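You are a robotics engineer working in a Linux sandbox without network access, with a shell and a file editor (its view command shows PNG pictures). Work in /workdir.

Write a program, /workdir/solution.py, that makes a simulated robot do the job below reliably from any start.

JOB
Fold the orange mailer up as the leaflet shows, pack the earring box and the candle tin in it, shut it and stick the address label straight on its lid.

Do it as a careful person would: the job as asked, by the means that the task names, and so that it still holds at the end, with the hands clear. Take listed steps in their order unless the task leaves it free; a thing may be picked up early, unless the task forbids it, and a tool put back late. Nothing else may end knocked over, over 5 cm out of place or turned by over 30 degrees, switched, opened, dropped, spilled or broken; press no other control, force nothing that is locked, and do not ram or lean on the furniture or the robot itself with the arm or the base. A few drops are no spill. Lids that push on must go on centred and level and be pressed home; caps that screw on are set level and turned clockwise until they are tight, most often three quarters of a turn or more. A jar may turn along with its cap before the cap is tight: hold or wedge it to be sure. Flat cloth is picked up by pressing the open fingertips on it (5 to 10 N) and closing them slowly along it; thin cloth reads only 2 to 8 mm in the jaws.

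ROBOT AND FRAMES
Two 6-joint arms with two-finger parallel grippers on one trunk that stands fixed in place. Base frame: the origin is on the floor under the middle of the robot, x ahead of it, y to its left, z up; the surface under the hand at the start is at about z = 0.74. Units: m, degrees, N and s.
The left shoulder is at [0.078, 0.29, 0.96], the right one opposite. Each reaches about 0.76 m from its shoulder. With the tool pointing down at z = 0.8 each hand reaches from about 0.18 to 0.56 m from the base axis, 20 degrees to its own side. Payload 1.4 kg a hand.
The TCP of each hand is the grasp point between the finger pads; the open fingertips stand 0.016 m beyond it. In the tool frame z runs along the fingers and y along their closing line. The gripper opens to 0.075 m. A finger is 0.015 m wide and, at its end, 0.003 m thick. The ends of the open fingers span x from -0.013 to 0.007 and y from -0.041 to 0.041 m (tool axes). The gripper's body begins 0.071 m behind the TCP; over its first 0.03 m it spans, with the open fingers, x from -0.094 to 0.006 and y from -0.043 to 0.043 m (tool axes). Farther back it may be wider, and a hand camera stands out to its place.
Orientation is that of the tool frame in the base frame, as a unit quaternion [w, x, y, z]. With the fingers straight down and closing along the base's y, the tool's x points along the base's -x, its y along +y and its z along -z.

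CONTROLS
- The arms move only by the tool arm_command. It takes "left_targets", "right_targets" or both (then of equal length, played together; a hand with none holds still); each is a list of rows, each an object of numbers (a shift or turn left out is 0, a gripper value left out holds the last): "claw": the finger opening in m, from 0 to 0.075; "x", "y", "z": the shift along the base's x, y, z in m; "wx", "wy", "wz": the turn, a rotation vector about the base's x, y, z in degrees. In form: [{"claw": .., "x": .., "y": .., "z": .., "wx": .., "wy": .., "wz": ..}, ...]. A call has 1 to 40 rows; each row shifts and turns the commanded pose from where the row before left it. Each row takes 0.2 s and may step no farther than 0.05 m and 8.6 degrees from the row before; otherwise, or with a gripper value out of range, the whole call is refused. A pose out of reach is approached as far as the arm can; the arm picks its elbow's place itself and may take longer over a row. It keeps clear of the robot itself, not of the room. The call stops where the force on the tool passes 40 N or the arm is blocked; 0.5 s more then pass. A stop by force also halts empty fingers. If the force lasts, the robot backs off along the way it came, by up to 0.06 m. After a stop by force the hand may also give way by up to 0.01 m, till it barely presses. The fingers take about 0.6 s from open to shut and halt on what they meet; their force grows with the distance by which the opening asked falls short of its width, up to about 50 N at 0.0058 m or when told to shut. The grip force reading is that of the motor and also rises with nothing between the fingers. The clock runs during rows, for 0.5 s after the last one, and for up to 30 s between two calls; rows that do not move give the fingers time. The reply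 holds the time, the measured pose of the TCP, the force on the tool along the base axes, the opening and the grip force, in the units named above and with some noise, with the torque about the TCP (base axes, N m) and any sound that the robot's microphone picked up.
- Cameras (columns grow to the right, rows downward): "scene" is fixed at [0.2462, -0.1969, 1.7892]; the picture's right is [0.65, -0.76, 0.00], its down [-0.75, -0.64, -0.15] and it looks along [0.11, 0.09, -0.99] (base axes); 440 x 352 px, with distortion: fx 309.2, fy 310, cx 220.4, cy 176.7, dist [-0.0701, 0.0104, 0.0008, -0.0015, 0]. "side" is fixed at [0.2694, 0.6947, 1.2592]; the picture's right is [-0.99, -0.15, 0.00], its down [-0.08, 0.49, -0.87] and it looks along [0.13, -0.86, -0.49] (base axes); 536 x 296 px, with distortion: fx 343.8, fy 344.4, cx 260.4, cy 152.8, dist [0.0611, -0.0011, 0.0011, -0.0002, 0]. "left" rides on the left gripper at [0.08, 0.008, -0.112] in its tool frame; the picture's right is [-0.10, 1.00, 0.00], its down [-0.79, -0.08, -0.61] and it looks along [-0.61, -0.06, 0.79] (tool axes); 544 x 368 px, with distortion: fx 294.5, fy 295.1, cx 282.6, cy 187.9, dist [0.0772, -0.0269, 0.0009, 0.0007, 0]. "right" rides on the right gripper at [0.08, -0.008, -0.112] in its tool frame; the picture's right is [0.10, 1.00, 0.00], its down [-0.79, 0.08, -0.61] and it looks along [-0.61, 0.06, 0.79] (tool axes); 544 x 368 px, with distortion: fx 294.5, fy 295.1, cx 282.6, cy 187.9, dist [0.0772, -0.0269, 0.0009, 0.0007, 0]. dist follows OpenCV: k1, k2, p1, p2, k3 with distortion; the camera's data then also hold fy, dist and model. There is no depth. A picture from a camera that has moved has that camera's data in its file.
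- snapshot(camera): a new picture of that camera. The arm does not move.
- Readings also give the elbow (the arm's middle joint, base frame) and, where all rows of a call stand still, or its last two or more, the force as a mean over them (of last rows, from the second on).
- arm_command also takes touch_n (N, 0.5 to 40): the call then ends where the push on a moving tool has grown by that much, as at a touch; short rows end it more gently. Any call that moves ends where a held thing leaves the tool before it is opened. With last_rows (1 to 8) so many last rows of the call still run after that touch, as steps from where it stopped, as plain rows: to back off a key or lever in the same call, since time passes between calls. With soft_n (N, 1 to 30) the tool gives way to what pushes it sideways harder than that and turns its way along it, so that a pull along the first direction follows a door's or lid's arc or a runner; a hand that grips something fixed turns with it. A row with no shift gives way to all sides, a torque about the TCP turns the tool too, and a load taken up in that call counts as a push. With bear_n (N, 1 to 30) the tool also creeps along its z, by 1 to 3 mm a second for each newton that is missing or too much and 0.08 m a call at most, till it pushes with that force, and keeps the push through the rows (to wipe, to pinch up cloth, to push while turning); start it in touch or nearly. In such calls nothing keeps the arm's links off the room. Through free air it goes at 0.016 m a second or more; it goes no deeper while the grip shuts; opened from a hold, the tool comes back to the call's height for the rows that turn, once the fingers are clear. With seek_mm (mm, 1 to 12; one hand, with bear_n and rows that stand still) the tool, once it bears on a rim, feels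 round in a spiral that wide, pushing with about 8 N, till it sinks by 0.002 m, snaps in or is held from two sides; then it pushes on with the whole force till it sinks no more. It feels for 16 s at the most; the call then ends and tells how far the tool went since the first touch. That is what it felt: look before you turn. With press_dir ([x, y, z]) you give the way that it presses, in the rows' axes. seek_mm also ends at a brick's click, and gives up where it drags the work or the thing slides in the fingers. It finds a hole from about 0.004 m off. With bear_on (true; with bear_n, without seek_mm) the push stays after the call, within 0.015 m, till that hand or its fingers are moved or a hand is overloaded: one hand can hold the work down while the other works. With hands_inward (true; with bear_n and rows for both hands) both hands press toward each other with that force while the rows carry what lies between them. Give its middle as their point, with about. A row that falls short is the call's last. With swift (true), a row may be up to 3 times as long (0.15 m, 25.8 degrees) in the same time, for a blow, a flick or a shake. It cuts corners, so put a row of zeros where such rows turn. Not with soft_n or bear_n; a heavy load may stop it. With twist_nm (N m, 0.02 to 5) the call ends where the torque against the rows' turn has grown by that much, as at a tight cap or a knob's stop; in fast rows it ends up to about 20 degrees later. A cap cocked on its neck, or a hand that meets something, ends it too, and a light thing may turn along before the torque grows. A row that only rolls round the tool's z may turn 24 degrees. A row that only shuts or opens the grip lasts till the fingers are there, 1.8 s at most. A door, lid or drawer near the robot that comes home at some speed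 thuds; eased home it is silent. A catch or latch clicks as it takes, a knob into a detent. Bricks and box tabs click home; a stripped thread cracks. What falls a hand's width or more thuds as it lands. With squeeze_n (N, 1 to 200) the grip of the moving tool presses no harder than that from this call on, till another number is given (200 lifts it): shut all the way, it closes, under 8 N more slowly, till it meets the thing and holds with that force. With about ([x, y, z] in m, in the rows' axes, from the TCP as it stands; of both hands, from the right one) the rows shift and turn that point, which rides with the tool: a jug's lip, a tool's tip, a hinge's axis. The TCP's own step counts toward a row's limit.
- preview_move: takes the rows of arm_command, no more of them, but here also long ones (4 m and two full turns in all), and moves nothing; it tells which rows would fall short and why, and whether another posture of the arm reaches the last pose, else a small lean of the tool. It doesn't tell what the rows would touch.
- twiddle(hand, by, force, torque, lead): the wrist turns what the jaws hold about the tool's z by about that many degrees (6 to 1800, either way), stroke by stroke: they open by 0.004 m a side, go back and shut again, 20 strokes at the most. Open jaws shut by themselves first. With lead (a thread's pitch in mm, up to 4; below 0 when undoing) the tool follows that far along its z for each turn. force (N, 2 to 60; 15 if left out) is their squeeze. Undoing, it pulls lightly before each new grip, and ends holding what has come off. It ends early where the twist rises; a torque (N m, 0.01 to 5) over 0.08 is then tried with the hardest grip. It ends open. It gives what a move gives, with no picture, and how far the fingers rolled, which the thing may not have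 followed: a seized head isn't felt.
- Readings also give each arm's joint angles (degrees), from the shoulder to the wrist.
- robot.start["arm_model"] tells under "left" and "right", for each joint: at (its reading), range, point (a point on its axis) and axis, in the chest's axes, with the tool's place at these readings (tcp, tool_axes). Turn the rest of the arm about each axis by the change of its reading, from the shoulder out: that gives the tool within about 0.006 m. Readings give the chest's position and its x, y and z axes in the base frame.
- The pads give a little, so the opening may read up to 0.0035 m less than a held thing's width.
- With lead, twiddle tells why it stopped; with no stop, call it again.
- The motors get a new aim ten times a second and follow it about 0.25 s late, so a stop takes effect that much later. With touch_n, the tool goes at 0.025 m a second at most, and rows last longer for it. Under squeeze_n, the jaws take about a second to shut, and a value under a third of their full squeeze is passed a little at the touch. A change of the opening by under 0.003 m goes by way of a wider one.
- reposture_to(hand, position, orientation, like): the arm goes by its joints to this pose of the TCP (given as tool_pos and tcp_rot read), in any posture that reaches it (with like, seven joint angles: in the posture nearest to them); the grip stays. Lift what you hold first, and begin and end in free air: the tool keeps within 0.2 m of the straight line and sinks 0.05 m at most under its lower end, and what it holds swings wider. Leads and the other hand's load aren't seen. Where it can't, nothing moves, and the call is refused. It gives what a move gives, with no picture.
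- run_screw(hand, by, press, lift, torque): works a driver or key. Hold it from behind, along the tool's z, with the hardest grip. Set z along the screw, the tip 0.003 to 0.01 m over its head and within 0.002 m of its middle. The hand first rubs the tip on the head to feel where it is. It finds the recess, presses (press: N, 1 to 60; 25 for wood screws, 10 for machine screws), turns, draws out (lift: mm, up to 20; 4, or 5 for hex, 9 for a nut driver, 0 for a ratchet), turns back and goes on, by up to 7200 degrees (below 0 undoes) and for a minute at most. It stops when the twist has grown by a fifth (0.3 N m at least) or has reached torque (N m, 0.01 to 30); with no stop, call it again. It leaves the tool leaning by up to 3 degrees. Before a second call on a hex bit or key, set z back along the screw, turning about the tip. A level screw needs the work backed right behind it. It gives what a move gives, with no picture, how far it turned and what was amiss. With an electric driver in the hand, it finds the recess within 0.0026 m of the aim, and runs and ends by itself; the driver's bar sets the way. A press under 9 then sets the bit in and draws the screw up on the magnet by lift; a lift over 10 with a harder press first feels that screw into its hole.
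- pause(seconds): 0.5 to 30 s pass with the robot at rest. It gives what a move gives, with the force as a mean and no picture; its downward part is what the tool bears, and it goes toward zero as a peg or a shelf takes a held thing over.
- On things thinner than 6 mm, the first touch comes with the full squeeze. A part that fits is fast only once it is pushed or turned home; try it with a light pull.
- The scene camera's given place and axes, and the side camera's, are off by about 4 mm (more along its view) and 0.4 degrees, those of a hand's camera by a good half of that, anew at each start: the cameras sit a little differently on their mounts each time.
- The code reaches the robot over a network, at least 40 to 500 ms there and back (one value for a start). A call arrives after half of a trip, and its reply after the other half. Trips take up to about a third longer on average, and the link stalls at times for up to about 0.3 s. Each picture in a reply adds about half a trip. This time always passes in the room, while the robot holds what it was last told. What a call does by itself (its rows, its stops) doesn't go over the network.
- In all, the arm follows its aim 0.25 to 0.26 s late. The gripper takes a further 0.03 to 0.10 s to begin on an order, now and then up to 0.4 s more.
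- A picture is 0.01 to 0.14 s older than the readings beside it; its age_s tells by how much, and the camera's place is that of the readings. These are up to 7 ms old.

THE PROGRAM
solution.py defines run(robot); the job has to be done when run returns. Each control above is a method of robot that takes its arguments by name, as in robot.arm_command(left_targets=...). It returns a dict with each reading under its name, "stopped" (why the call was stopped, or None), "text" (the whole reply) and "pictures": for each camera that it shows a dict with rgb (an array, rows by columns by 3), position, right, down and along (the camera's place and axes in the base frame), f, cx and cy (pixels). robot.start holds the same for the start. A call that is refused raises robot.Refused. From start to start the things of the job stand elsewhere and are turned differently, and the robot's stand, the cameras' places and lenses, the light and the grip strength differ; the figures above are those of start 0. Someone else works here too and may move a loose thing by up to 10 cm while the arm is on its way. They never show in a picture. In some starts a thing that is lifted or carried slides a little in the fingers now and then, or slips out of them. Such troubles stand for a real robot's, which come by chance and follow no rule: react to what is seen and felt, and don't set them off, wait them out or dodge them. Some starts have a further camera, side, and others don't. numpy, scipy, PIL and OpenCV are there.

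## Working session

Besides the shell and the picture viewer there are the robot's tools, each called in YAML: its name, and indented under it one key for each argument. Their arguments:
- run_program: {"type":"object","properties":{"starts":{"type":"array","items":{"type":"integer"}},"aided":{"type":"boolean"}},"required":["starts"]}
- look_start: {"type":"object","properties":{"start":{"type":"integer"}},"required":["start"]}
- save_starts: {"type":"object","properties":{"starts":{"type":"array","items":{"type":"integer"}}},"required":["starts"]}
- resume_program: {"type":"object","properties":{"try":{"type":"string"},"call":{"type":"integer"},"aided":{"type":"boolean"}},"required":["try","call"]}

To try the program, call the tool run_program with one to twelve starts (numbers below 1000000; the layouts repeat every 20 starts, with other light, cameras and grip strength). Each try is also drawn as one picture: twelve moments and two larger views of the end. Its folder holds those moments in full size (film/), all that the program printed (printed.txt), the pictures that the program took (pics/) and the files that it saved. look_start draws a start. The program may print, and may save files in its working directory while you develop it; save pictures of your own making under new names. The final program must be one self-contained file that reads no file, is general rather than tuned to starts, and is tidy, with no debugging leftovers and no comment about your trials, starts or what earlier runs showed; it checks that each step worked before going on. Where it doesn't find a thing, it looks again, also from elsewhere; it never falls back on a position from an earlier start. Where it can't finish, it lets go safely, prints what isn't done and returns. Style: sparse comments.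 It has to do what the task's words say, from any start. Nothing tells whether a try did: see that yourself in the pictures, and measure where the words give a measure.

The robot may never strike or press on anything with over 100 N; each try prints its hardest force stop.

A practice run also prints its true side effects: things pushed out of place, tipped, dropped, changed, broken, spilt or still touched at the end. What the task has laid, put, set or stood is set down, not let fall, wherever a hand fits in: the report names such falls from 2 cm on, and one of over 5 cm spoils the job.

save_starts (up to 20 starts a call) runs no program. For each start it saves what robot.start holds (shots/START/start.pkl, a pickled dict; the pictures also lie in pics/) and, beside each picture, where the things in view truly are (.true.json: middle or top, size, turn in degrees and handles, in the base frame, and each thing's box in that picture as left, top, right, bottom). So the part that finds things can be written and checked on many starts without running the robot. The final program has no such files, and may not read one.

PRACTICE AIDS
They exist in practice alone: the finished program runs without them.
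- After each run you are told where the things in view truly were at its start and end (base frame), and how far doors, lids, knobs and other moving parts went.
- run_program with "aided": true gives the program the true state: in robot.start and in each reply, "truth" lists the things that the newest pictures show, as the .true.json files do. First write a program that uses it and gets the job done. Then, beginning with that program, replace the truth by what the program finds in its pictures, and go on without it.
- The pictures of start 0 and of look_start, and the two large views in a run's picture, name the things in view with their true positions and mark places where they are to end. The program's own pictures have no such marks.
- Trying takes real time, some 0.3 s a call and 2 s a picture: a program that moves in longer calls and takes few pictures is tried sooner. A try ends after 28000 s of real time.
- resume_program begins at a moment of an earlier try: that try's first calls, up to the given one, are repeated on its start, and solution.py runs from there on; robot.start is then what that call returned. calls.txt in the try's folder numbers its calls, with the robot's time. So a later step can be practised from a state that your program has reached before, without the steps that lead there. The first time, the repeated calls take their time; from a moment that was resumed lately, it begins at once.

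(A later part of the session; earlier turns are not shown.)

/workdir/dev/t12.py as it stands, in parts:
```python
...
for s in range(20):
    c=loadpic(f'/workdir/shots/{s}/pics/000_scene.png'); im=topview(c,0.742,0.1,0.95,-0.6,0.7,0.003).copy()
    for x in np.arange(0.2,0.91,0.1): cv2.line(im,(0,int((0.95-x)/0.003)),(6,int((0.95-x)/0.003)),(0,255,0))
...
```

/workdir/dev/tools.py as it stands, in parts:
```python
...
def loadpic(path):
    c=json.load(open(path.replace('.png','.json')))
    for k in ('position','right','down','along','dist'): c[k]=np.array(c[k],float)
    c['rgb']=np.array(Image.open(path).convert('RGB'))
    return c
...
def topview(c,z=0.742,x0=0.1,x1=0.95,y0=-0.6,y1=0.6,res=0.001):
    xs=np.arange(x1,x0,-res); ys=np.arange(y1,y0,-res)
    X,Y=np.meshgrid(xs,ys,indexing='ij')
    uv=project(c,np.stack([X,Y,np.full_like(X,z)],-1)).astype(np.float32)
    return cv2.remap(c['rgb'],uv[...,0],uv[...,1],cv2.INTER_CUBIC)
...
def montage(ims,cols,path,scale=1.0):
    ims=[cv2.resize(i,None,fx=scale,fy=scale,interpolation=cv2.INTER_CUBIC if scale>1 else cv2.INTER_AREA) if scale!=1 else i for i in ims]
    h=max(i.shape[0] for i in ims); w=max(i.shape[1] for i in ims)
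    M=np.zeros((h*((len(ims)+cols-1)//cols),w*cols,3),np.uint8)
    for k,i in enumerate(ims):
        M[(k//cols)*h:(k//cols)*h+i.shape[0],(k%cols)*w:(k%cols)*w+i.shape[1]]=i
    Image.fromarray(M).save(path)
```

```bash
cd /workdir; cat solution.py; cat dev/tools.py; cat dev/t2.py; cat dev/t5.py; cat dev/d6.py; cat dev/dry.py; cat dev/m.py; cat dev/pr.sh
```

```text
import sys; sys.path.insert(0,'/workdir/dev')
from lab3 import *
def run(robot):
    L=Lab(robot); T={t['name']:t for t in robot.start['truth']}
    from tools import truth
    import os,re
    s=int(re.search(r'start(\d+)',os.getcwd()).group(1))%20; T=truth(s)
    c=np.array(T['orange mailer']['centre'])+rz(T['orange mailer']['yaw'])@[0,0.04,0]; lab=np.array(T['address label']['centre']); I=np.eye(3)
    B=TRUNK+[(I,np.array([0.85,0,0.9]),np.array([0.2,0.8,0.2])),(I,np.array([0.4,lab[1]-0.25,1]),np.array([0.8,0.1,0.6])),(I,np.array([0.5,0,0.77]),np.array([0.3,0.8,0.05]))]
    L.obstacles=lambda:B; BX=[np.array(v) for v in zip(*B)]; out=[]
    def snap(cam):
        r=L.call('snapshot',camera=cam); p=r['pictures'][cam]
        out.append(dict(cam=cam,pic=p,q={h:a.q.copy() for h,a in L.arms.items()},op={h:a.opening for h,a in L.arms.items()},drag={h:a.drag.copy() for h,a in L.arms.items()},truth=r['truth']))
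    park={h:Way((0.27,SIDE[h]*0.29,0.98),tilt(0,0),0.075) for h in HANDS}
    try:
        L.travel(park); L.pause(0.5); snap('scene'); snap('left'); snap('right')
        rng=np.random.default_rng(s)
        for h in HANDS:
            sg=SIDE[h]; C=[]
            for _ in range(3000):
                R=tilt(rng.uniform(-130,130),rng.uniform(-35,35),rng.uniform(-45,45)); al=R@[-0.6092,-sg*0.06,0.7907]
                if al[2]>-0.55: continue
                p=c+np.r_[rng.uniform(-.06,.06,2),0]-al*rng.uniform(0.24,0.4)-R@[0.0795,sg*0.0078,-0.1117]; q,room=solve(p,R,sg)
                o=L.arms['left' if sg<0 else 'right']
                if room>8 and gap(spheres(q,sg,0.075),BX)>0.02 and apart(spheres(q,sg,0.075),spheres(o.q,o.sg,0.075))>0.05: C.append((q,p,R))
            Q=np.array([x[0] for x in C]); pick=[int(np.argmin(np.linalg.norm(Q-Q.mean(0),axis=1)))]
            while len(pick)<9: pick.append(int(np.argmax(np.min([np.linalg.norm(Q-Q[k],axis=1) for k in pick],0))))
            for k in sorted(pick,key=lambda k:Q[k][5]):
                q,p,R=C[k]
                try: L.travel({h:Way(p+R@TIP,R,0.075)})
                except Trouble as e: print(e); continue
                L.pause(0.5); snap(h)
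            L.travel({h:park[h]})
    finally: pickle.dump(out,open('views.pkl','wb'))
import numpy as np, cv2, json, pickle, glob
from PIL import Image
def loadpic(path):
    c=json.load(open(path.replace('.png','.json')))
    for k in ('position','right','down','along','dist'): c[k]=np.array(c[k],float)
    c['rgb']=np.array(Image.open(path).convert('RGB'))
    return c
def project(c,P):
    P=np.asarray(P,float); d=P-c['position']
    z=d@c['along']; x=d@c['right']/z; y=d@c['down']/z
    k1,k2,p1,p2,k3=c['dist']; r2=x*x+y*y
    g=1+r2*(k1+r2*(k2+r2*k3))
    u=x*g+2*p1*x*y+p2*(r2+2*x*x); v=y*g+p1*(r2+2*y*y)+2*p2*x*y
    bad=(z<0.01)|(r2>2.0)
    return np.stack([np.where(bad,-1e3,u*c['f']+c['cx']),np.where(bad,-1e3,v*c['fy']+c['cy'])],-1)
def topview(c,z=0.742,x0=0.1,x1=0.95,y0=-0.6,y1=0.6,res=0.001):
    xs=np.arange(x1,x0,-res); ys=np.arange(y1,y0,-res)
    X,Y=np.meshgrid(xs,ys,indexing='ij')
    uv=project(c,np.stack([X,Y,np.full_like(X,z)],-1)).astype(np.float32)
    return cv2.remap(c['rgb'],uv[...,0],uv[...,1],cv2.INTER_CUBIC)
def truth(s):
    T={}
    for f in glob.glob(f'/workdir/shots/{s}/pics/*.true.json'):
        for t in json.load(open(f))['things']: T[t['name']]=t
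    return T
def montage(ims,cols,path,scale=1.0):
    ims=[cv2.resize(i,None,fx=scale,fy=scale,interpolation=cv2.INTER_CUBIC if scale>1 else cv2.INTER_AREA) if scale!=1 else i for i in ims]
    h=max(i.shape[0] for i in ims); w=max(i.shape[1] for i in ims)
    M=np.zeros((h*((len(ims)+cols-1)//cols),w*cols,3),np.uint8)
    for k,i in enumerate(ims):
        M[(k//cols)*h:(k//cols)*h+i.shape[0],(k%cols)*w:(k%cols)*w+i.shape[1]]=i
    Image.fromarray(M).save(path)
from t1 import *
import sys
from scipy.ndimage import map_coordinates
from scipy.optimize import least_squares
np.set_printoptions(precision=1,suppress=True,linewidth=200)
HALF=np.array([(0,-98.5),(5.5,-100),(9.5,-104),(11,-109.5),(79.8,-109.5),(80.5,-107),(103,-105),(127,-91),(127,-57.5),(124.5,-55),(83,-55),(83,-53),(141.5,-53),(141.5,-48.7),(204.5,-46),(204.5,-11),(207,-9),(207,9),(204.5,11),(204.5,46),(141.5,48.7),(141.5,53),(83,53),(83,55),(124.5,55),(127,57.5),(127,91),(103,105),(80.5,107),(79.8,109.5),(72,111),(80,112.5),(88,116),(97,122.5),(105,131),(113,142),(121,154),(121,185),(72,201.5),(72,209),(67,209),(67,243),(65.5,250),(61,256.5),(54,260),(48,261),(0,261)])/1000
def outline(H): return np.vstack([H,(H[::-1]*[-1,1])[1:-1]])
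def samples(poly,ds=0.004):
    P=[];N=[]
    for a,b in zip(poly,np.roll(poly,-1,0)):
        l=np.linalg.norm(b-a)
        if l<0.006: continue
        n=max(1,int((l-0.002)/ds)); t=(b-a)/l
        for k in range(n):
            p=a+t*(0.001+(l-0.002)*(k+.5)/n)
            if 0.082<abs(p[0])<0.13 and 0.05<abs(p[1])<0.056: continue
            P.append(p);N.append([t[1],-t[0]])
    return np.array(P),np.array(N)
def orange(rgb):
    f=rgb.astype(np.float32); return (f[...,0]-f[...,2])/(f.sum(-1)+20)
def moved(c,x):
    R=Rot.from_rotvec(x[3:6]).as_matrix(); d=dict(c)
    d['position']=c['position']+x[:3]
    for k in ('right','down','along'): d[k]=R@c[k]
    return d
def fit(c,cx,cy,yaw,H=HALF,z=0.743):
    P,N=samples(outline(H)); a=np.radians(yaw); R=np.array([[np.cos(a),-np.sin(a)],[np.sin(a),np.cos(a)]])
    P3=np.c_[P@R.T+[cx,cy],np.full(len(P),z)]; N3=np.c_[N@R.T,np.zeros(len(P))]; T3=np.cross(N3,[0,0,1])
    O=orange(c['rgb']); G=c['rgb'].astype(np.float32).min(-1); x=np.zeros(6); h,w=O.shape
    for W in (30,20,12,8,5,4,3,3):
        cc=moved(c,x); uv=project(cc,P3); t=project(cc,P3+1e-4*T3)-uv; t/=np.linalg.norm(t,axis=1)[:,None]+1e-12
        n=np.c_[t[:,1],-t[:,0]]; n*=np.sign(((project(cc,P3+1e-4*N3)-uv)*n).sum(1))[:,None]
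        s=np.arange(-W-3,W+3.01,0.5); q=uv[:,None]+n[:,None]*s[None,:,None]
        prof=map_coordinates(O,[q[...,1],q[...,0]],order=1,cval=np.nan); g=map_coordinates(G,[q[...,1],q[...,0]],order=1,cval=np.nan)
        d=prof[:,:-4]-prof[:,4:]; d=np.where(g[:,4:]>70,d,0); d=np.nan_to_num(d); k=d[:,4:-4].argmax(1)+4; i=np.arange(len(k))
        wts=np.clip(np.stack([d[i,k+j] for j in range(-4,5)],1)-0.02,0,None); off=(wts*np.arange(-4,5)).sum(1)/(wts.sum(1)+1e-9)
        ok=d[i,k]>0.09; e=uv+n*(s[k+2]+off*0.5)[:,None]
        f=lambda x:np.r_[((project(moved(c,x),P3[ok])-e[ok])*n[ok]).sum(1),x[:3]/0.02,x[3:]/0.08]
        x=least_squares(f,x,loss='cauchy',f_scale=max(0.6,W/5)).x
    r=f(x)[:-6]
    return x,ok.sum(),np.median(np.abs(r))
if __name__=='__main__':
    acc=0;wt=0
    for f in sorted(glob.glob('../runs/003_start17/pics/*_right.png'))+sorted(glob.glob('../runs/003_start17/pics/*_left.png')):
        c=loadpic(f); x,n,m=fit(c,0.376,-0.01,-97); cc=moved(c,x)
        Rt=np.array([c['right'],c['down'],c['along']]).T
        A=np.array([[0.1,1,0],[-0.79,0.08,-0.61],[-0.61,0.06,0.79]]).T if 'right' in f else np.array([[-0.1,1,0],[-0.79,-0.08,-0.61],[-0.61,-0.06,0.79]]).T
        Rtool=Rt@np.linalg.inv(A); off=np.array([0.08,-0.008 if 'right' in f else 0.008,-0.112])
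        dt=x[:3]-(Rot.from_rotvec(x[3:]).as_matrix()-np.eye(3))@Rtool@off
        print(f[-14:],n,round(m,2),'cam',x[:3]*1000,'rot',np.degrees(x[3:]),'tcp',dt*1000,'rot tool',np.degrees(Rtool.T@x[3:]))
        if m<0.6 and n>60:
            v=mview(cc,0.376,-0.01,-97,res=0.00025).astype(np.float32); ok=cv2.erode((v.max(-1)>110).astype(np.uint8),np.ones((9,9)))[...,None]
            xs=np.arange(-0.225,0.225,0.00025); ys=np.arange(0.28,-0.13,-0.00025); X,Y=np.meshgrid(xs,ys); a=np.radians(-97)
            Pw=np.stack([0.376+np.cos(a)*X-np.sin(a)*Y,-0.01+np.sin(a)*X+np.cos(a)*Y,np.full_like(X,0.743)],-1)-cc['position']
            w=(Pw[...,2]**2/(Pw**2).sum(-1)**2)[...,None]**3*ok
            acc=acc+v*w; wt=wt+w
    acc=acc+acc[:,::-1]; wt=wt+wt[:,::-1]
    im=(acc/(wt+1e-6)).astype(np.uint8); im=grid(im,0.00025,st=0.01)
    for p in outline(HALF): cv2.circle(im,(int((p[0]+0.225)/0.00025),int((0.28-p[1])/0.00025)),2,(0,160,0),-1)
    Image.fromarray(im[:,840:]).save('../v/a.png')
from kin import *
from scipy.optimize import least_squares
np.set_printoptions(precision=2,suppress=True,linewidth=200)
data=pickle.load(open('d17.pkl','rb'))
def grav(q,sg):
    p,R,P,A=fk(q,sg); ms=[(1.3,(P[1]+P[2])/2,2),(1.0,(P[2]+P[3])/2,3),(0.45,(P[3]+P[4])/2,4),(0.35,P[4]+0.02*R[:,2],5),(0.65,P[4]+0.08*R[:,2]+0.01*R[:,0],6)]
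    t=np.zeros(6)
    for m,c,n in ms: t[:n]+=(np.cross(c-P[:n],[0,0,-9.81*m])*A[:n]).sum(1)
    return t
for mode in ('off','off+mount','off+mount+grav','all'):
  for h in data:
    sg=SG[h]
    def f(x):
        out=[]
        for q,tau,pc,Rc,pt,Rt in data[h]:
            dq=x[:6].copy()
            if 'grav' in mode or mode=='all': dq+=x[12:18]*grav(q,sg)
            if mode=='all': dq+=x[18:24]*np.tanh(tau/np.array([.3,.3,.3,.05,.05,.02]))
            p,R=fk(q+dq,sg)[:2]; m=x[6:12]*('mount' in mode or mode=='all')
            pw=p+R@(pc+m[:3]/1000); Rw=R@rv(m[3:])@Rc
            e=logR(Rw@Rt.T); tcp=(pw-Rw@Rc.T@pc)-(pt-Rt@Rc.T@pc)
            out+=list(tcp*1000)+list(e*3)
        return np.r_[out,x[:6]/3,x[6:9]/2.5,x[9:12]/0.25,x[12:18]/0.5,x[18:]/0.5]
    s=least_squares(f,np.zeros(24)); r=s.fun[:-24].reshape(-1,6)
    print(mode,h,'res',np.sqrt((r**2).mean(0))/[1,1,1,3,3,3],'\n    ',s.x)
from lab3 import *; from tools import truth
def flat(head,dip,cam):
    """tool pointing along heading, dipped, closing in the vertical plane; cam=+1: camera to the left of the heading"""
    z=np.r_[polar(np.cos(np.radians(dip)),head),-np.sin(np.radians(dip))]; x=cam*np.r_[polar(1,head+90),0]
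    return np.c_[x,np.cross(z,x),z]
TB=[np.array(v) for v in zip(*TRUNK)]
def ok(tip,R,sg,claw=0.016):
    q,room=solve(tip-R@TIP,R,sg); B=spheres(q,sg,claw)
    return room>4 and gap((B[0][22:],B[1][22:]),TB)>0.005
if __name__=='__main__':
  for s in range(20):
    T=truth(s); l=T.get('address label'); f=T.get('label feeder')
    if not l: print(s,'no label'); continue
    c=np.array(l['centre']); M=rz(l['yaw']); tip=c+M@[0,-0.026,0]; out=[]
    for rel in (0,-45,-90,45,90):
        best=[next((d for d in range(0,75,5) if ok(tip,flat(l['yaw']+90+rel,d,cam),-1)),99) for cam in (1,-1)]
        out.append('%d:%d/%d'%(rel,*best))
    print(s,c[:2],l['yaw'],' '.join(out),f and (f['size'],(M.T@(np.array(f['centre'])-c)).round(3)))
  for cx in (0.36,0.40,0.44,0.48):
    for cy in (-0.1,0,0.1):
      for yaw in (-90,-60,-30):
        tip=np.array([cx,cy,0.815])+rz(yaw)@[0.01,-0.026,0]
        print((cx,cy,yaw),[next((d for d in range(0,75,5) if ok(tip,flat(yaw+90,d,cam),-1)),99) for cam in (1,-1)],end=' ')
      print()
"""dry.py: runs ../solution.py against an ideal mock, from the state that its Lab(robot,'RUN',N) names"""
import sys,re,os,time; from lab3 import *
src=open('/workdir/solution.py').read(); run,n=re.search(r"Lab\(robot,'(\d+)',(\d+)\)",src).groups(); n=int(n)
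st=pickle.loads(pickle.load(open(glob.glob('/workdir/runs/%s_*/states.pkl'%run)[0],'rb'))[n])
class Mock:
    dry=1
    def __init__(s):
        s.a=st['arms']; s.P={h:[*a.sent,a.claw] for h,a in s.a.items()}; s.t=0; s.rows=0; s.start=s.reply(); s.worst=1
    def reply(s):
        r={'stopped':None,'text':'','truth':list({**st.get('known',{}),**st['truth']}.values())}
        for h,(p,R,c) in s.P.items():
            x,y,z,w=Rotation.from_matrix(R).as_quat(); r.update({h+'_tool_pos':p,h+'_tcp_rot':[w,x,y,z],h+'_opening':c,h+'_wrist_force':[0,0,0],h+'_gripper_force':0})
        return r
    def arm_command(s,**k):
        for i in range(len(k.get('left_targets') or k['right_targets'])):
            s.t+=0.2; B={}
            for h in HANDS:
                if h+'_targets' in k:
                    r=k[h+'_targets'][i]; p,R,c=s.P[h]; s.P[h]=[p+[r['x'],r['y'],r['z']],turn([r['wx'],r['wy'],r['wz']])@R,r['claw']]
                q,room=solve(*s.P[h][:2],SIDE[h]); B[h]=spheres(q+s.a[h].offset,SIDE[h],s.P[h][2])
                if room<1: s.note('LIMIT %s %s'%(h,q.round()))
                hi=B[h][0][:,2]>0.80
                if gap((B[h][0][hi],B[h][1][hi]),[np.array(v) for v in zip(*TRUNK)])<0: s.note('TRUNK? %s'%h)
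                g=gap((B[h][0]+[0,0,1],B[h][1]),[np.eye(3)[None],np.array([[0.42,-0.323,1.778]]),np.array([[0.072,0.06,0.04]])])
                if g<0.005: s.note('PRINTER %s %.0f'%(h,1000*g))
            f=sys._getframe()
            while 'L' not in f.f_locals: f=f.f_back
            L=f.f_locals['L']; pb=[np.array(v) for v in zip(*panel_boxes(fold({**L.angles(),**getattr(L,'assume',{})},L.M,L.o*1000)))]
            for h in HANDS:
                g=gap((B[h][0][22:],B[h][1][22:]),pb)
                if g<0.003:
                    D=np.linalg.norm(np.maximum(np.abs((B[h][0][22:]-pb[1][:,None])@pb[0])-pb[2][:,None],0),axis=2)-B[h][1][22:]; i,j=np.unravel_index(D.argmin(),D.shape)
                    s.note('PALM %s %s s%d %.0f'%(h[0],list(PANELS)[i],j,1000*g))
            if apart(*B.values())<0.01: s.note('ARMS %.0f'%(1000*apart(*B.values())))
        s.t+=0.7; return s.reply()
    def note(s,m):
        f=sys._getframe()
        while f.f_code.co_filename!='solution.py': f=f.f_back
        g=sys._getframe()
        while g and 'stages' not in g.f_code.co_filename: g=g.f_back
        if g: m='(%s %d) '%(g.f_code.co_name,g.f_lineno)+m
        key=(f.f_lineno,m[:m.rfind(' ')][:44])
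        if key not in seen: seen.add(key); print('line',f.f_lineno,m)
    def snapshot(s,**k): return {'stopped':None,'text':'','truth':s.reply()['truth']}
    def reposture_to(s,**k): return s.reply()
    def pause(s,seconds): s.t+=seconds; return s.reply()
seen=set(); os.chdir('/tmp'); g={}; exec(compile(src,'solution.py','exec'),g); m=Mock(); t0=time.time(); g['run'](m); print('dry ok: %.0f s robot, %.0f s cpu'%(m.t,time.time()-t0))
#!/usr/bin/env python3
"""m.py RUN cam[,cam] [scale] [cols] [first] [last] [crop x0,y0,x1,y1]: montage of a run's pictures into v/a.png"""
import sys,os; from tools import *
run=sorted(glob.glob('/workdir/runs/%s*'%sys.argv[1]))[-1] if sys.argv[1]!='-' else sorted(glob.glob('/workdir/runs/*'),key=os.path.getmtime)[-1]
cams=sys.argv[2].split(','); A=sys.argv[3:]+[None]*6
fs=sorted(f for c in cams for f in glob.glob(f'{run}/pics/*_{c}.png') if not f.endswith(f'000_{c}.png'))
fs=fs[int(A[2]) if A[2] else None:int(A[3]) if A[3] and A[3]!='e' else None]
ims=[]
for f in fs:
    im=np.array(Image.open(f).convert('RGB'))
    if 'left' in f or 'right' in f: im=im[::-1,::-1]
    elif A[4]: x0,y0,x1,y1=map(int,A[4].split(',')); im=im[y0:y1,x0:x1]
    sc=float(A[0] or 1); im=cv2.resize(np.ascontiguousarray(im),None,fx=sc,fy=sc,interpolation=cv2.INTER_CUBIC if sc>1 else cv2.INTER_AREA)
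    cv2.putText(im,os.path.basename(f)[:-4],(4,14),0,0.5,(0,255,0),1); ims.append(im)
montage(ims,int(A[1] or 3),'/workdir/v/a.png'); print(run,len(ims))
#!/bin/bash
# pr.sh [RUN] : condensed printed.txt
d=$(ls -d /workdir/runs/${1:-*}* | sort | tail -1); grep -v REACH $d/printed.txt | cut -c1-220 | sed 's/[lr]wt=9. //g; s/[lr]ow=\(90\|89\) //g; s/[lr]iw=8. //g; s/[rl][fb]e=\(89\|90\) //g; s/fw=\(89\|90\) //'
```

```bash
cd /workdir; for r in 027 028 029 040; do echo "=== $r"; cat runs/${r}_start17/solution.py; done
```

```text
=== 027
import sys; sys.path.insert(0,'/workdir/dev')
from lab3 import *
def run(robot):
    L=Lab(robot,'021',10)
    try:
        a=L.arms['right']; X=30; T=lambda r: tilt(-90,0,r); B=T(6); C=T(29)
        L.mv(left=[(N,N,N,N,(0,-4,-27),60)])
        def arc(an,r,R,along,F,v,o=48):
            y,z=polar(r,an); f=polar(along,-an)+polar(F*min(1,an/15),90-an)
            return ((X,51.5-y,z-3*(an<12)),R,o,-1,(0,*f),v)
        L.mv(right=[((X,-125,8),B,72,-1,N,150),((X,-120,8),)],hold=2)
        L.mv(right=[((X,-120,-3),N,N,N,N,30),(N,N,N,N,(0,0,-3)),((X,-108,-3),N,N,N,(0,0,-3),40),(N,N,N,N,(0,4,-3),60)],tag='edge')
        L.mv(right=[arc(0.5,159,B,5,2.5,40,72)]+[arc(k,159,T(6-k/6),12,2.5,60,72) for k in (2,5,10,15,20,30,40,48)],tag=48)
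        if L.ang('back wall')<20: return
        L.mv(right=[arc(46,159,B,0,0,150),arc(35,185,B,0,0,150),arc(12,185,C,0,0,150)],tag='rest')
        L.mv(right=[arc(15,142,C,0,0,100)]+[arc(k,140,C,np.interp(k,(25,60),(2,0)),2.7,100) for k in range(25,96,10)],tag=95)
        for top in (100,110,120):
            L.mv(right=[arc(k,140,C,0,2.7,100) for k in range(top-10,top+1,10)],tag=top)
            L.mv(right=[arc(k,140,C,0,0,120) for k in range(top-10,top-45,-10)],tag='rest')
        L.see('right','side','left')
        L.mv(left=[((-20,98,3),N,N,N,N,100),((-20,140,60),N,N,N,N,150),((-20,230,130),tilt(-90,0,-10))],tag='off')
        L.see('right','side','left')
    finally: L.save()
=== 028
import sys; sys.path.insert(0,'/workdir/dev')
from lab3 import *
def run(robot):
    L=Lab(robot,'027',14)
    try:
        a=L.arms['right']; X=30; T=lambda r: tilt(-90,0,r); B=T(6); C=T(33)
        def arc(an,r,R,along,F,v,o=48):
            y,z=polar(r,an); f=polar(along,-an)+polar(F*min(1,an/15),90-an)
            return ((X,51.5-y,z),R,o,-1,(0,*f),v)
        L.mv(right=[((X,-70,110),B,60,-1,N,200),((X,-130,60),C),((X,-125,5),C,N,N,N,100),((X,-86,7),C,N,N,(0,4,1),60)],tag='under')
        L.mv(right=[arc(k,139,C,np.interp(k,(15,60),(3,0)),2.7,100) for k in range(15,96,10)],tag=95)
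        for top in (100,110,120):
            L.mv(right=[arc(k,139,C,0,2.7,100) for k in range(top-10,top+1,10)],tag=top)
            L.mv(right=[arc(k,139,C,0,0,120) for k in range(top-10,top-45,-10)],tag='rest')
        L.see('right','side','left')
        L.mv(left=[((-20,98,3),N,N,N,N,100),((-20,140,60),N,N,N,N,150),((-20,230,130),tilt(-90,0,-10))],tag='off')
        L.see('right','side','left')
    finally: L.save()
=== 029
import sys; sys.path.insert(0,'/workdir/dev')
from lab3 import *
def run(robot):
    L=Lab(robot,'028',26)
    try:
        a=L.arms['right']; X=20; T=lambda r: tilt(-90,0,r); C=T(40)
        L.mv(right=[((30,-40,120),N,N,N,N,100)]); L.see('side','right','left')
        def frame():
            m=L.truth['orange mailer back wall']['centre']; yaw=L.truth['orange mailer']['yaw']
            c=np.array(m[:2])-(rz(yaw)@[0,0.0804,0])[:2]; L.setup(*c,yaw)
        frame()
        def arc(an,F,v,r=135):
            y,z=polar(r,an); f=polar(F,90-an)
            return ((X,51.5-y,z+2),C,2,0,(0,*f),v)
        L.mv(left=[((0,245,20),T(-25),2,0,N,150),((0,245,3),N,N,N,N,30),(N,N,N,N,(0,0,-15),60)],right=[arc(45,0,150)])
        for top,wait in ((119,0),(119,15),(135,0),(150,0),(165,0),(178,0),(178,15)):
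            L.mv(right=[arc(k,2,150) for k in np.linspace(60,top-8,6)]+[arc(top,2.5,80)],tag=top)
            if wait: L.pause(wait); print(L.state())
            L.mv(right=[arc(k,0,200) for k in np.linspace(top-10,45,6)],tag='rest')
        L.pause(20); L.see('side')
    finally: L.save()
=== 040
import sys; sys.path.insert(0,'/workdir/dev')
from stages import *
def run(robot):
    L=Lab(robot,'029',39); s=1
    try:
        X=20; T=lambda r: tilt(-90,0,r); C=T(40); G=rz(-18)@T(90)
        def arc(an,F,v,r=135):
            y,z=polar(r,an); return ((X,51.5-y,z+2),C,2,0,(0,*polar(F,90-an)),v)
        L.pause(30); print(L.state())
        L.mv(right=[arc(k,0,200) for k in np.linspace(140,55,6)],tag='rest'); L.see('side','right')
        backframe(L); a0=L.ang('back wall'); f0=L.ang('front wall')
        if L.dry(): a0=85
        def g(a,f,d=14,o=0,F=(0,0),v=100,X=32):
            p,R=on('front',{'front':f},tipped(a),(X,-51.5-d,1.5),G)
            return (p,R,o,0,(0,*F),v)
        L.mv(left=[((0,245,3),N,N,N,N,100),((0,260,60),N,N,N,N,150),((-20,300,160),T(0))],right=[((32,-40,150),tilt(-90,15,20),40,0,N,150),g(a0,f0,68,40,v=150),g(a0,f0,14,40,v=80)],settle='right',tag='over')
        L.mv(right=[g(a0,f0)],hold=3,tag='pinch')
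        for a,b in ((70,72),(55,62),(35,68),(15,88),(0,106)):
            F=polar(3.6*(a<60),-90-a)+polar(4*(20<a<60),-a)+[0,-3*(a==0)]
            L.mv(right=[g(a,b-a,F=F,v=70)],tag=(a,b-a))
        L.pause(4)
        L.mv(right=[g(0,70,F=(0,-1))],tag='back'); L.mv(right=[g(0,70,o=50)],hold=3); L.mv(right=[g(0,70,100,o=50)],tag='up')
        L.track('side','right')
        if L.dry(): L.assume={'back':80,'front':64}; L.known['orange mailer front wall']['now']=64; L.setup(0.385,-0.017,-24)
        L.go(right=((90,-300,150),tilt(-20,15),2,0))
        H0=tilt(-90,10,0); pinch_front(L,s,H0); slide(L,s,0.385,0.034,-90,H0)
        both(L,s,other=[((-50,-54,17),N,24)],hold=3); both(L,s,other=[((-50,-54,16),H)]); both(L,s,other=[((-50,-52.5,16),N,0)],hold=3); press(L,s); L.track('side','left','right')
        ears(L,s); lid_up(L,s); L.track('side','right'); roll(L,s)
        L.see('side','right'); L.pause(2)
        both(L,s,work=[((80,-5,22),N,30)],hold=2,tag='open')
        both(L,s,work=[((80,-25,85),N,N,N,N,100)],tag='up'); L.see('side','right')
    finally: L.save()
```

```bash
cd /workdir; for r in 046 049 050 051 052; do echo "=== $r"; cat runs/${r}_start17/solution.py; done; ls runs; ls runs/052_start17 runs/052_start17/pics | head -40; df -h /workdir | tail -1
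```

```text
=== 046
import sys; sys.path.insert(0,'/workdir/dev')
from stages import *
def run(robot):
    L=Lab(robot,'045',195); s=-1; config(-42,24)
    try:
        let_go(L,-1); L.go(right=((150,-40,110),tilt(-45,0,0),4,0)); seat(L,-1); L.go(left=((-190,-40,110),tilt(0,0,0),4,0)); seat(L,1)
        L.go(right=((200,-80,130),tilt(0,0,0),2,0)); L.track('side','scene')
        pack(L,'candle tin',27,-90); a=wrap(L.known['earring box']['yaw']-np.degrees(np.arctan2(L.M[1,0],L.M[0,0]))); print(a,L.known['earring box'])
        pack(L,'earring box',-29,(a-90+90)%180-90)
        L.go(left=((-200,-40,130),tilt(0,0,0),2,0)); L.track('side','scene')
        s=1; hold=pinch_lid(L,s); L.track('side','right'); wing(L,s,hold); L.track('side','right'); flap(L,s,hold); let_lid(L,s,hold); L.see('side','left')
    finally: L.save()
=== 049
import sys; sys.path.insert(0,'/workdir/dev')
from stages import *
def run(robot):
    L=Lab(robot,'048',271); config(-42,24)
    try:
        hold=((-42,53,120),tilt(90,-50,0))
        flap2(L,1,hold); let_lid(L,1,hold); L.track('side','left')
        if L.dry(): L.assume={'flap':80,'wing+':90}
        elif L.ang('tuck flap')<70: return
        pinch_front(L,-1); press(L,-1); wing(L,-1); let_go(L,-1)
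        if L.dry(): L.assume={'flap':80,'wing+':90,'wing-':90}
        L.go(right=((170,-80,130),tilt(0,0,0),2,0)); L.track('side','left'); close(L,-1); L.see('side','left')
    finally: L.save()
=== 050
import sys; sys.path.insert(0,'/workdir/dev')
from stages import *
def run(robot):
    L=Lab(robot,'049',290); config(-45,36,30)
    try:
        pinch_front(L,-1); press(L,-1); wing(L,-1); let_go(L,-1)
        if L.dry(): L.assume={'wing+':103,'wing-':103}
        L.go(right=((170,-80,130),tilt(0,0,0),2,0)); L.track('side','left'); close(L,-1); L.see('side','left')
    finally: L.save()
=== 051
import sys; sys.path.insert(0,'/workdir/dev')
from stages import *
from d6 import flat
def lab(L,*c):
    T=L.see(*c); t=T.get('address label'); print('   label',t and {k:v for k,v in t.items() if k not in('name','box')})
def run(robot):
    L=Lab(robot,'050',336)
    try:
        L.track('side'); box=(*L.o[:2],np.degrees(np.arctan2(L.M[1,0],L.M[0,0])))
        L.go(left=((-130,-20,170),tilt(-60,20,0),2,0))
        L.setup(0.388,-0.325,-88); L.assume={}; L.obstacles=lambda:TRUNK+[(np.eye(3),np.array([0.423,-0.323,0.778]),np.array([0.075,0.06,0.04])),(np.eye(3),np.array([0.39,0,0.77]),np.array([0.06,0.09,0.035]))]
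        L.go(right=((0,-20,150),tilt(0,0,0),20,0)); lab(L,'right')
        G=flat(90,48,-1)
        L.go(right=((0,-65,110),G,20,0)); L.mv(right=[((0,-50,76),N,N,N,N,80)],settle=True,tag='near'); lab(L,'right')
        L.mv(right=[((0,-26,74),N,N,N,N,40)],settle=True,tag='in'); lab(L,'right')
        L.mv(right=[((0,-26,74),N,0)],hold=4,tag='shut'); lab(L,'right')
        L.mv(right=[((0,-45,80),N,0,N,N,30)],tag='pull'); lab(L,'right')
        L.mv(right=[((0,-70,100),N,0,N,N,30)],tag='pull'); lab(L,'right')
        L.mv(right=[((0,-70,150),N,0,N,N,50)],tag='pull'); lab(L,'right','left','side')
    finally:
        L.__dict__.pop('obstacles',0); L.save()
=== 052
import sys; sys.path.insert(0,'/workdir/dev')
from stages import *
from d6 import flat
def lab(L,*c):
    T=L.see(*c); t=T.get('address label')
    if t: print('   label',(L.M.T@(np.array(t['centre'])-L.o)*1000).round(),t['yaw'],t['tilt'],t['foot_top_z'])
def run(robot):
    L=Lab(robot,'051',361)
    try:
        L.setup(0.389,0.007,-79)
        for a in L.arms.values(): a.bias*=0
        G=flat(90,48,-1); far=np.array([39,60]); x=10
        P=tilt(-100,38,0)
        L.go(left=((-75,25,110),P,2,0))
        tip=lambda a,r=64:(x,*(far+polar(r,180-a)))
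        L.mv(right=[((330,0,170),G,0,0,N,120),((x,-5,150),),(np.add(tip(48),(0,0,10)),N,N,N,N,60)],settle=True,tag='over',carrying=True); lab(L,'left')
        L.mv(right=[(tip(46,63),N,N,N,N,20)],tag='touch'); lab(L,'left')
        L.mv(right=[(tip(a,62),N,N,N,N,30) for a in (36,26)],tag='26'); lab(L,'left')
        L.mv(right=[(tip(a,63),N,N,N,N,30) for a in (16,6)],tag='6'); lab(L,'left')
        L.mv(left=[((x-5,27,75),N,N,N,N,80),((x-5,27,60),N,N,N,N,30),(N,N,N,N,(0,0,-6),40)],hold=2,tag='press'); lab(L,'left')
        L.mv(right=[(tip(6,63),N,0.0+12)],hold=3,tag='open'); lab(L,'left')
        L.mv(right=[((x,-42,66),N,N,N,N,20)],tag='back'); lab(L,'left')
        L.mv(right=[((x,-70,72),N,N,N,N,40),((x+40,-80,120),N,N,N,N,100)],tag='off'); lab(L,'left')
        L.mv(left=[((x-5,27,62),N,N,N,N,60),((-40,10,100),N,N,N,N,100)],tag='off'); lab(L,'left')
    finally: L.save()
002_start2
003_start17
004_start17
005_start17
006_start17
007_start17
008_start17
009_start17
010_start17
011_start17
012_start17
012_start3
013_start17
014_start17
015_start17
016_start17
017_start17
018_start17
019_start17
020_start17
021_start17
022_start17
023_start17
024_start17
025_start17
026_start17
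027_start17
028_start17
029_start17
030_start17
031_start17
032_start17
033_start17
034_start17
035_start17
036_start17
037_start17
038_start17
039_start17
040_start17
041_start17
042_start17
043_start17
044_start17
045_start17
046_start17
047_start17
048_start17
049_start17
050_start17
051_start17
052_start17
053_start1
053_start11
053_start16
053_start17
053_start7
053_start9
runs/052_start17:
calls.txt
film
film.png
log.pkl
pics
printed.txt
solution.py
states.pkl

runs/052_start17/pics:
419_side.json
419_side.png
423_left.json
423_left.png
426_left.json
426_left.png
428_left.json
428_left.png
430_left.json
430_left.png
432_left.json
432_left.png
434_left.json
434_left.png
436_left.json
436_left.png
438_left.json
438_left.png
440_left.json
440_left.png
/dev/vda        252G  1.9G   80G   3% /
```

```bash
cd /workdir; cat dev/t12.py; cat runs/021_start17/solution.py; cat runs/026_start17/solution.py; cat runs/044_start17/solution.py runs/045_start17/solution.py runs/047_start17/solution.py; cat > dev/v1.py <<'E'
from tools import *
ims=[]
for s in range(20):
    c=loadpic(f'/workdir/shots/{s}/pics/000_scene.png'); v=topview(c,res=0.0025,x0=0.12,x1=0.9,y0=-0.62,y1=0.62)
    cv2.putText(v,str(s),(4,16),0,0.6,(0,255,0),2); ims.append(v)
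montage(ims,4,'/workdir/v/a.png')
E
cd dev; python v1.py
```

```text
from tools import *
ims=[]
for s in range(20):
    c=loadpic(f'/workdir/shots/{s}/pics/000_scene.png'); im=topview(c,0.742,0.1,0.95,-0.6,0.7,0.003).copy()
    for x in np.arange(0.2,0.91,0.1): cv2.line(im,(0,int((0.95-x)/0.003)),(6,int((0.95-x)/0.003)),(0,255,0))
    for y in np.arange(-0.5,0.61,0.1): cv2.line(im,(int((0.7-y)/0.003),283),(int((0.7-y)/0.003),276 if abs(y)>.01 else 268),(0,255,0))
    cv2.putText(im,str(s),(8,16),0,0.6,(0,255,0),2); ims.append(im)
montage(ims,4,'/workdir/v/a.png')
import sys; sys.path.insert(0,'/workdir/dev')
from lab3 import *
def run(robot):
    L=Lab(robot,'015',6)
    try:
        L.track('side','right'); a=L.arms['right']
        A=tilt(-90,0,-48); X=30
        def arc(an,F=2.7,along=None,v=70):
            y,z=polar(np.interp(an,(50,85),(158,138)),an); f=polar(np.interp(an,(0,40,70),(7,6,0)) if along is None else along,-an)+polar(F*min(1,an/15),90-an)
            return ((X,51.5-y,z),tilt(-90,0,np.interp(an,(70,120),(8,28))),45,-1,(0,*f),v)
        B=tilt(-90,0,8)
        L.mv(left=[((-20,98,40),A,2,0,N,150),((-20,98,12),)],right=[((X,-120,30),B,45,-1,N,150),((X,-120,10),)])
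        L.mv(left=[((-20,98,3),N,N,N,N,30),(N,N,N,N,(0,0,-20),60)],right=[((X,-120,-3),N,N,N,N,30),(N,N,N,N,(0,0,-2))],tag='down')
        L.mv(right=[((X,-108,-3),N,N,N,(0,0,-2),40),(N,N,N,N,(0,7,-2),80)],hold=1,tag='edge')
        L.mv(right=[arc(k,v=50) for k in (3,6,10,15,20,30)],tag=30)
        L.mv(right=[arc(k) for k in (40,50,60,70,80,90)],tag=90)
        for top in (100,110,120):
            L.mv(right=[arc(k) for k in range(top-20,top+1,10)],tag=top)
            L.mv(right=[arc(k,0,0,100) for k in range(top-10,top-45,-10)],tag='rest')
        L.see('right','side','left')
        L.mv(left=[((-20,98,3),N,N,N,N,100),((-20,140,60),N,N,N,N,150),((-20,230,130),tilt(-90,0,-10))],tag='off')
        L.see('right','side','left')
    finally: L.save()
import sys; sys.path.insert(0,'/workdir/dev')
from lab3 import *
def run(robot):
    L=Lab(robot,'021',10)
    try:
        a=L.arms['right']; X=30
        L.mv(left=[(N,N,N,N,(0,-4,-27),60)])
        def rd():
            p=L.M.T@(a.tip(-1)-L.o)*1000; f=L.M.T@a.force; b,fr=L.ang('back wall'),L.ang('front wall')
            e=polar(103,b)+polar(58,b+fr)
            return '(y%.1f z%.1f|F%.0f %.0f|f%.1f b%.1f|d%.1f)'%(*p[1:],*f[1:],fr,b,e[1]-p[2])
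        T=lambda r: tilt(-90,0,r)
        for flat,r,F1,F2,v in ((1,8,4,12,60),(1,8,4,15,60),(1,4,4,12,60),(1,14,4,12,60),(1,8,6,12,25),(0,8,3,10,60),(0,8,3,10,60),(0,14,3,10,60)):
            B=T(r)
            def arc(an,F,v):
                y,z=polar(159,an); f=polar(F,-an)+polar(2.5*min(1,an/15),90-an)
                return ((X,51.5-y,z-3),B,50,-1,(0,*f),v)
            if flat: L.mv(right=[((X,-85,12),B,2,0,N,150),((X,-85,0),N,N,N,N,40),(N,N,N,N,(0,0,-3)),((X,-85,15),N,N,N,N,150),((X,-120,15),N,50,-1),((X,-120,8),)])
            else: L.mv(right=[((X,-120,8),B,50,-1,N,150),((X,-120,-3),N,N,N,N,30),(N,N,N,N,(0,0,-3)),((X,-108,-3),N,N,N,(0,0,-3),40),(N,N,N,N,(0,8,-3),80),((X,-108,12),N,N,N,(0,8,0.6),50),((X,-108,5),N,N,N,(0,8,0.6),50),((X,-122,5),N,N,N,N,150)])
            L.mv(right=[((X,-120,-3),N,N,N,N,30),(N,N,N,N,(0,0,-3)),((X,-108,-3),N,N,N,(0,0,-3),40),(N,N,N,N,(0,F1,-3),60)]); out=[rd()]
            L.mv(right=[arc(0.5,F1+1,40),arc(2,F2,80),arc(5,F2,v),arc(10,F2,v),arc(15.5,F2,v)]); out.append(rd())
            L.mv(right=[((X,-108,20),N,N,N,(0,5,0),100),((X,-135,20),B)]); 
            print(flat,r,F1,F2,v,*out,L.state()[:14],L.ang('back wall')); L.track()
    finally: L.save()
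import sys; sys.path.insert(0,'/workdir/dev')
from stages import *
def run(robot):
    L=Lab(robot,'043',111); s=1; y=-5
    def rep(): print('      ',[L.ang(n) for n in ('right outer wall','right wall top','right inner wall','back wall')],L.log[-1][1]['right_gripper_force'])
    try:
        G=tilt(0,30,1)
        both(L,s,work=[((70,y,36),N,N,0,N,50)],tag='up'); rep()
        for c,z in ((19,34),(15,31),(12,28),(12,20),(12,12),(9,10)):
            both(L,s,work=[((81-c/2,y,z),G,c,0,(0,0,-4),30)],hold=2,tag='sq%d'%c); rep()
        L.see('side','right')
        both(L,s,work=[((76,y,12),G,20,0,N,50)],hold=2,tag='open'); rep()
        both(L,s,work=[((76,y,36),G,20,0,N,50)],tag='up'); rep()
        both(L,s,work=[((78,y,36),G,0,0,N,50)],hold=6,tag='sq',squeeze_n=12); rep()
        for z in (28,20,12): both(L,s,work=[((78,y,z),G,0,0,(0,0,-10),30)],hold=2,tag='slide'); rep()
        L.see('side','right')
        both(L,s,work=[((78,y,14),G,30)],hold=2,tag='open'); rep()
    finally: L.save()
import sys; sys.path.insert(0,'/workdir/dev')
from stages import *
def run(robot):
    L=Lab(robot,'044',130); s=1
    try:
        both(L,s,work=[((79,-5,18),tilt(0,30,1),30)],squeeze_n=200)
        both(L,s,work=[((80,-35,90),N,N,N,N,120)],tag='up'); let_go(L,s); L.track('side','right','left')
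        if L.dry(): L.known['orange mailer front wall']['now']=80
        goes(L,s,other=((-150,-75,90),tilt(0,0,-20),2,0))
        s=-1; config(-42,24)
        pinch_front(L,s); slide(L,s,0.39,0.01,-90); press(L,s); L.track('side','left')
        ears(L,s); lift_flap(L,s); L.track('side','left'); lid_up2(L,s); L.track('side','left'); roll_over(L,s)
        L.see('side','left')
    finally: L.save()
import sys; sys.path.insert(0,'/workdir/dev')
from stages import *
def run(robot):
    L=Lab(robot,'046',213); config(-42,24)
    try:
        L.track('side','scene')
        pack(L,'candle tin',28,-60); L.go(left=((-250,-20,150),tilt(0,0,0),60,0)); L.see('scene','left')
        a=wrap(L.known['earring box']['yaw']-np.degrees(np.arctan2(L.M[1,0],L.M[0,0]))); print(a,L.known['earring box'])
        pack(L,'earring box',-31,a%180-90)
        L.go(left=((-200,-40,130),tilt(0,0,0),2,0)); L.track('side','scene')
        s=1; pinch_front(L,s); press(L,s); wing(L,s); L.see('side','right')
    finally: L.save()
```

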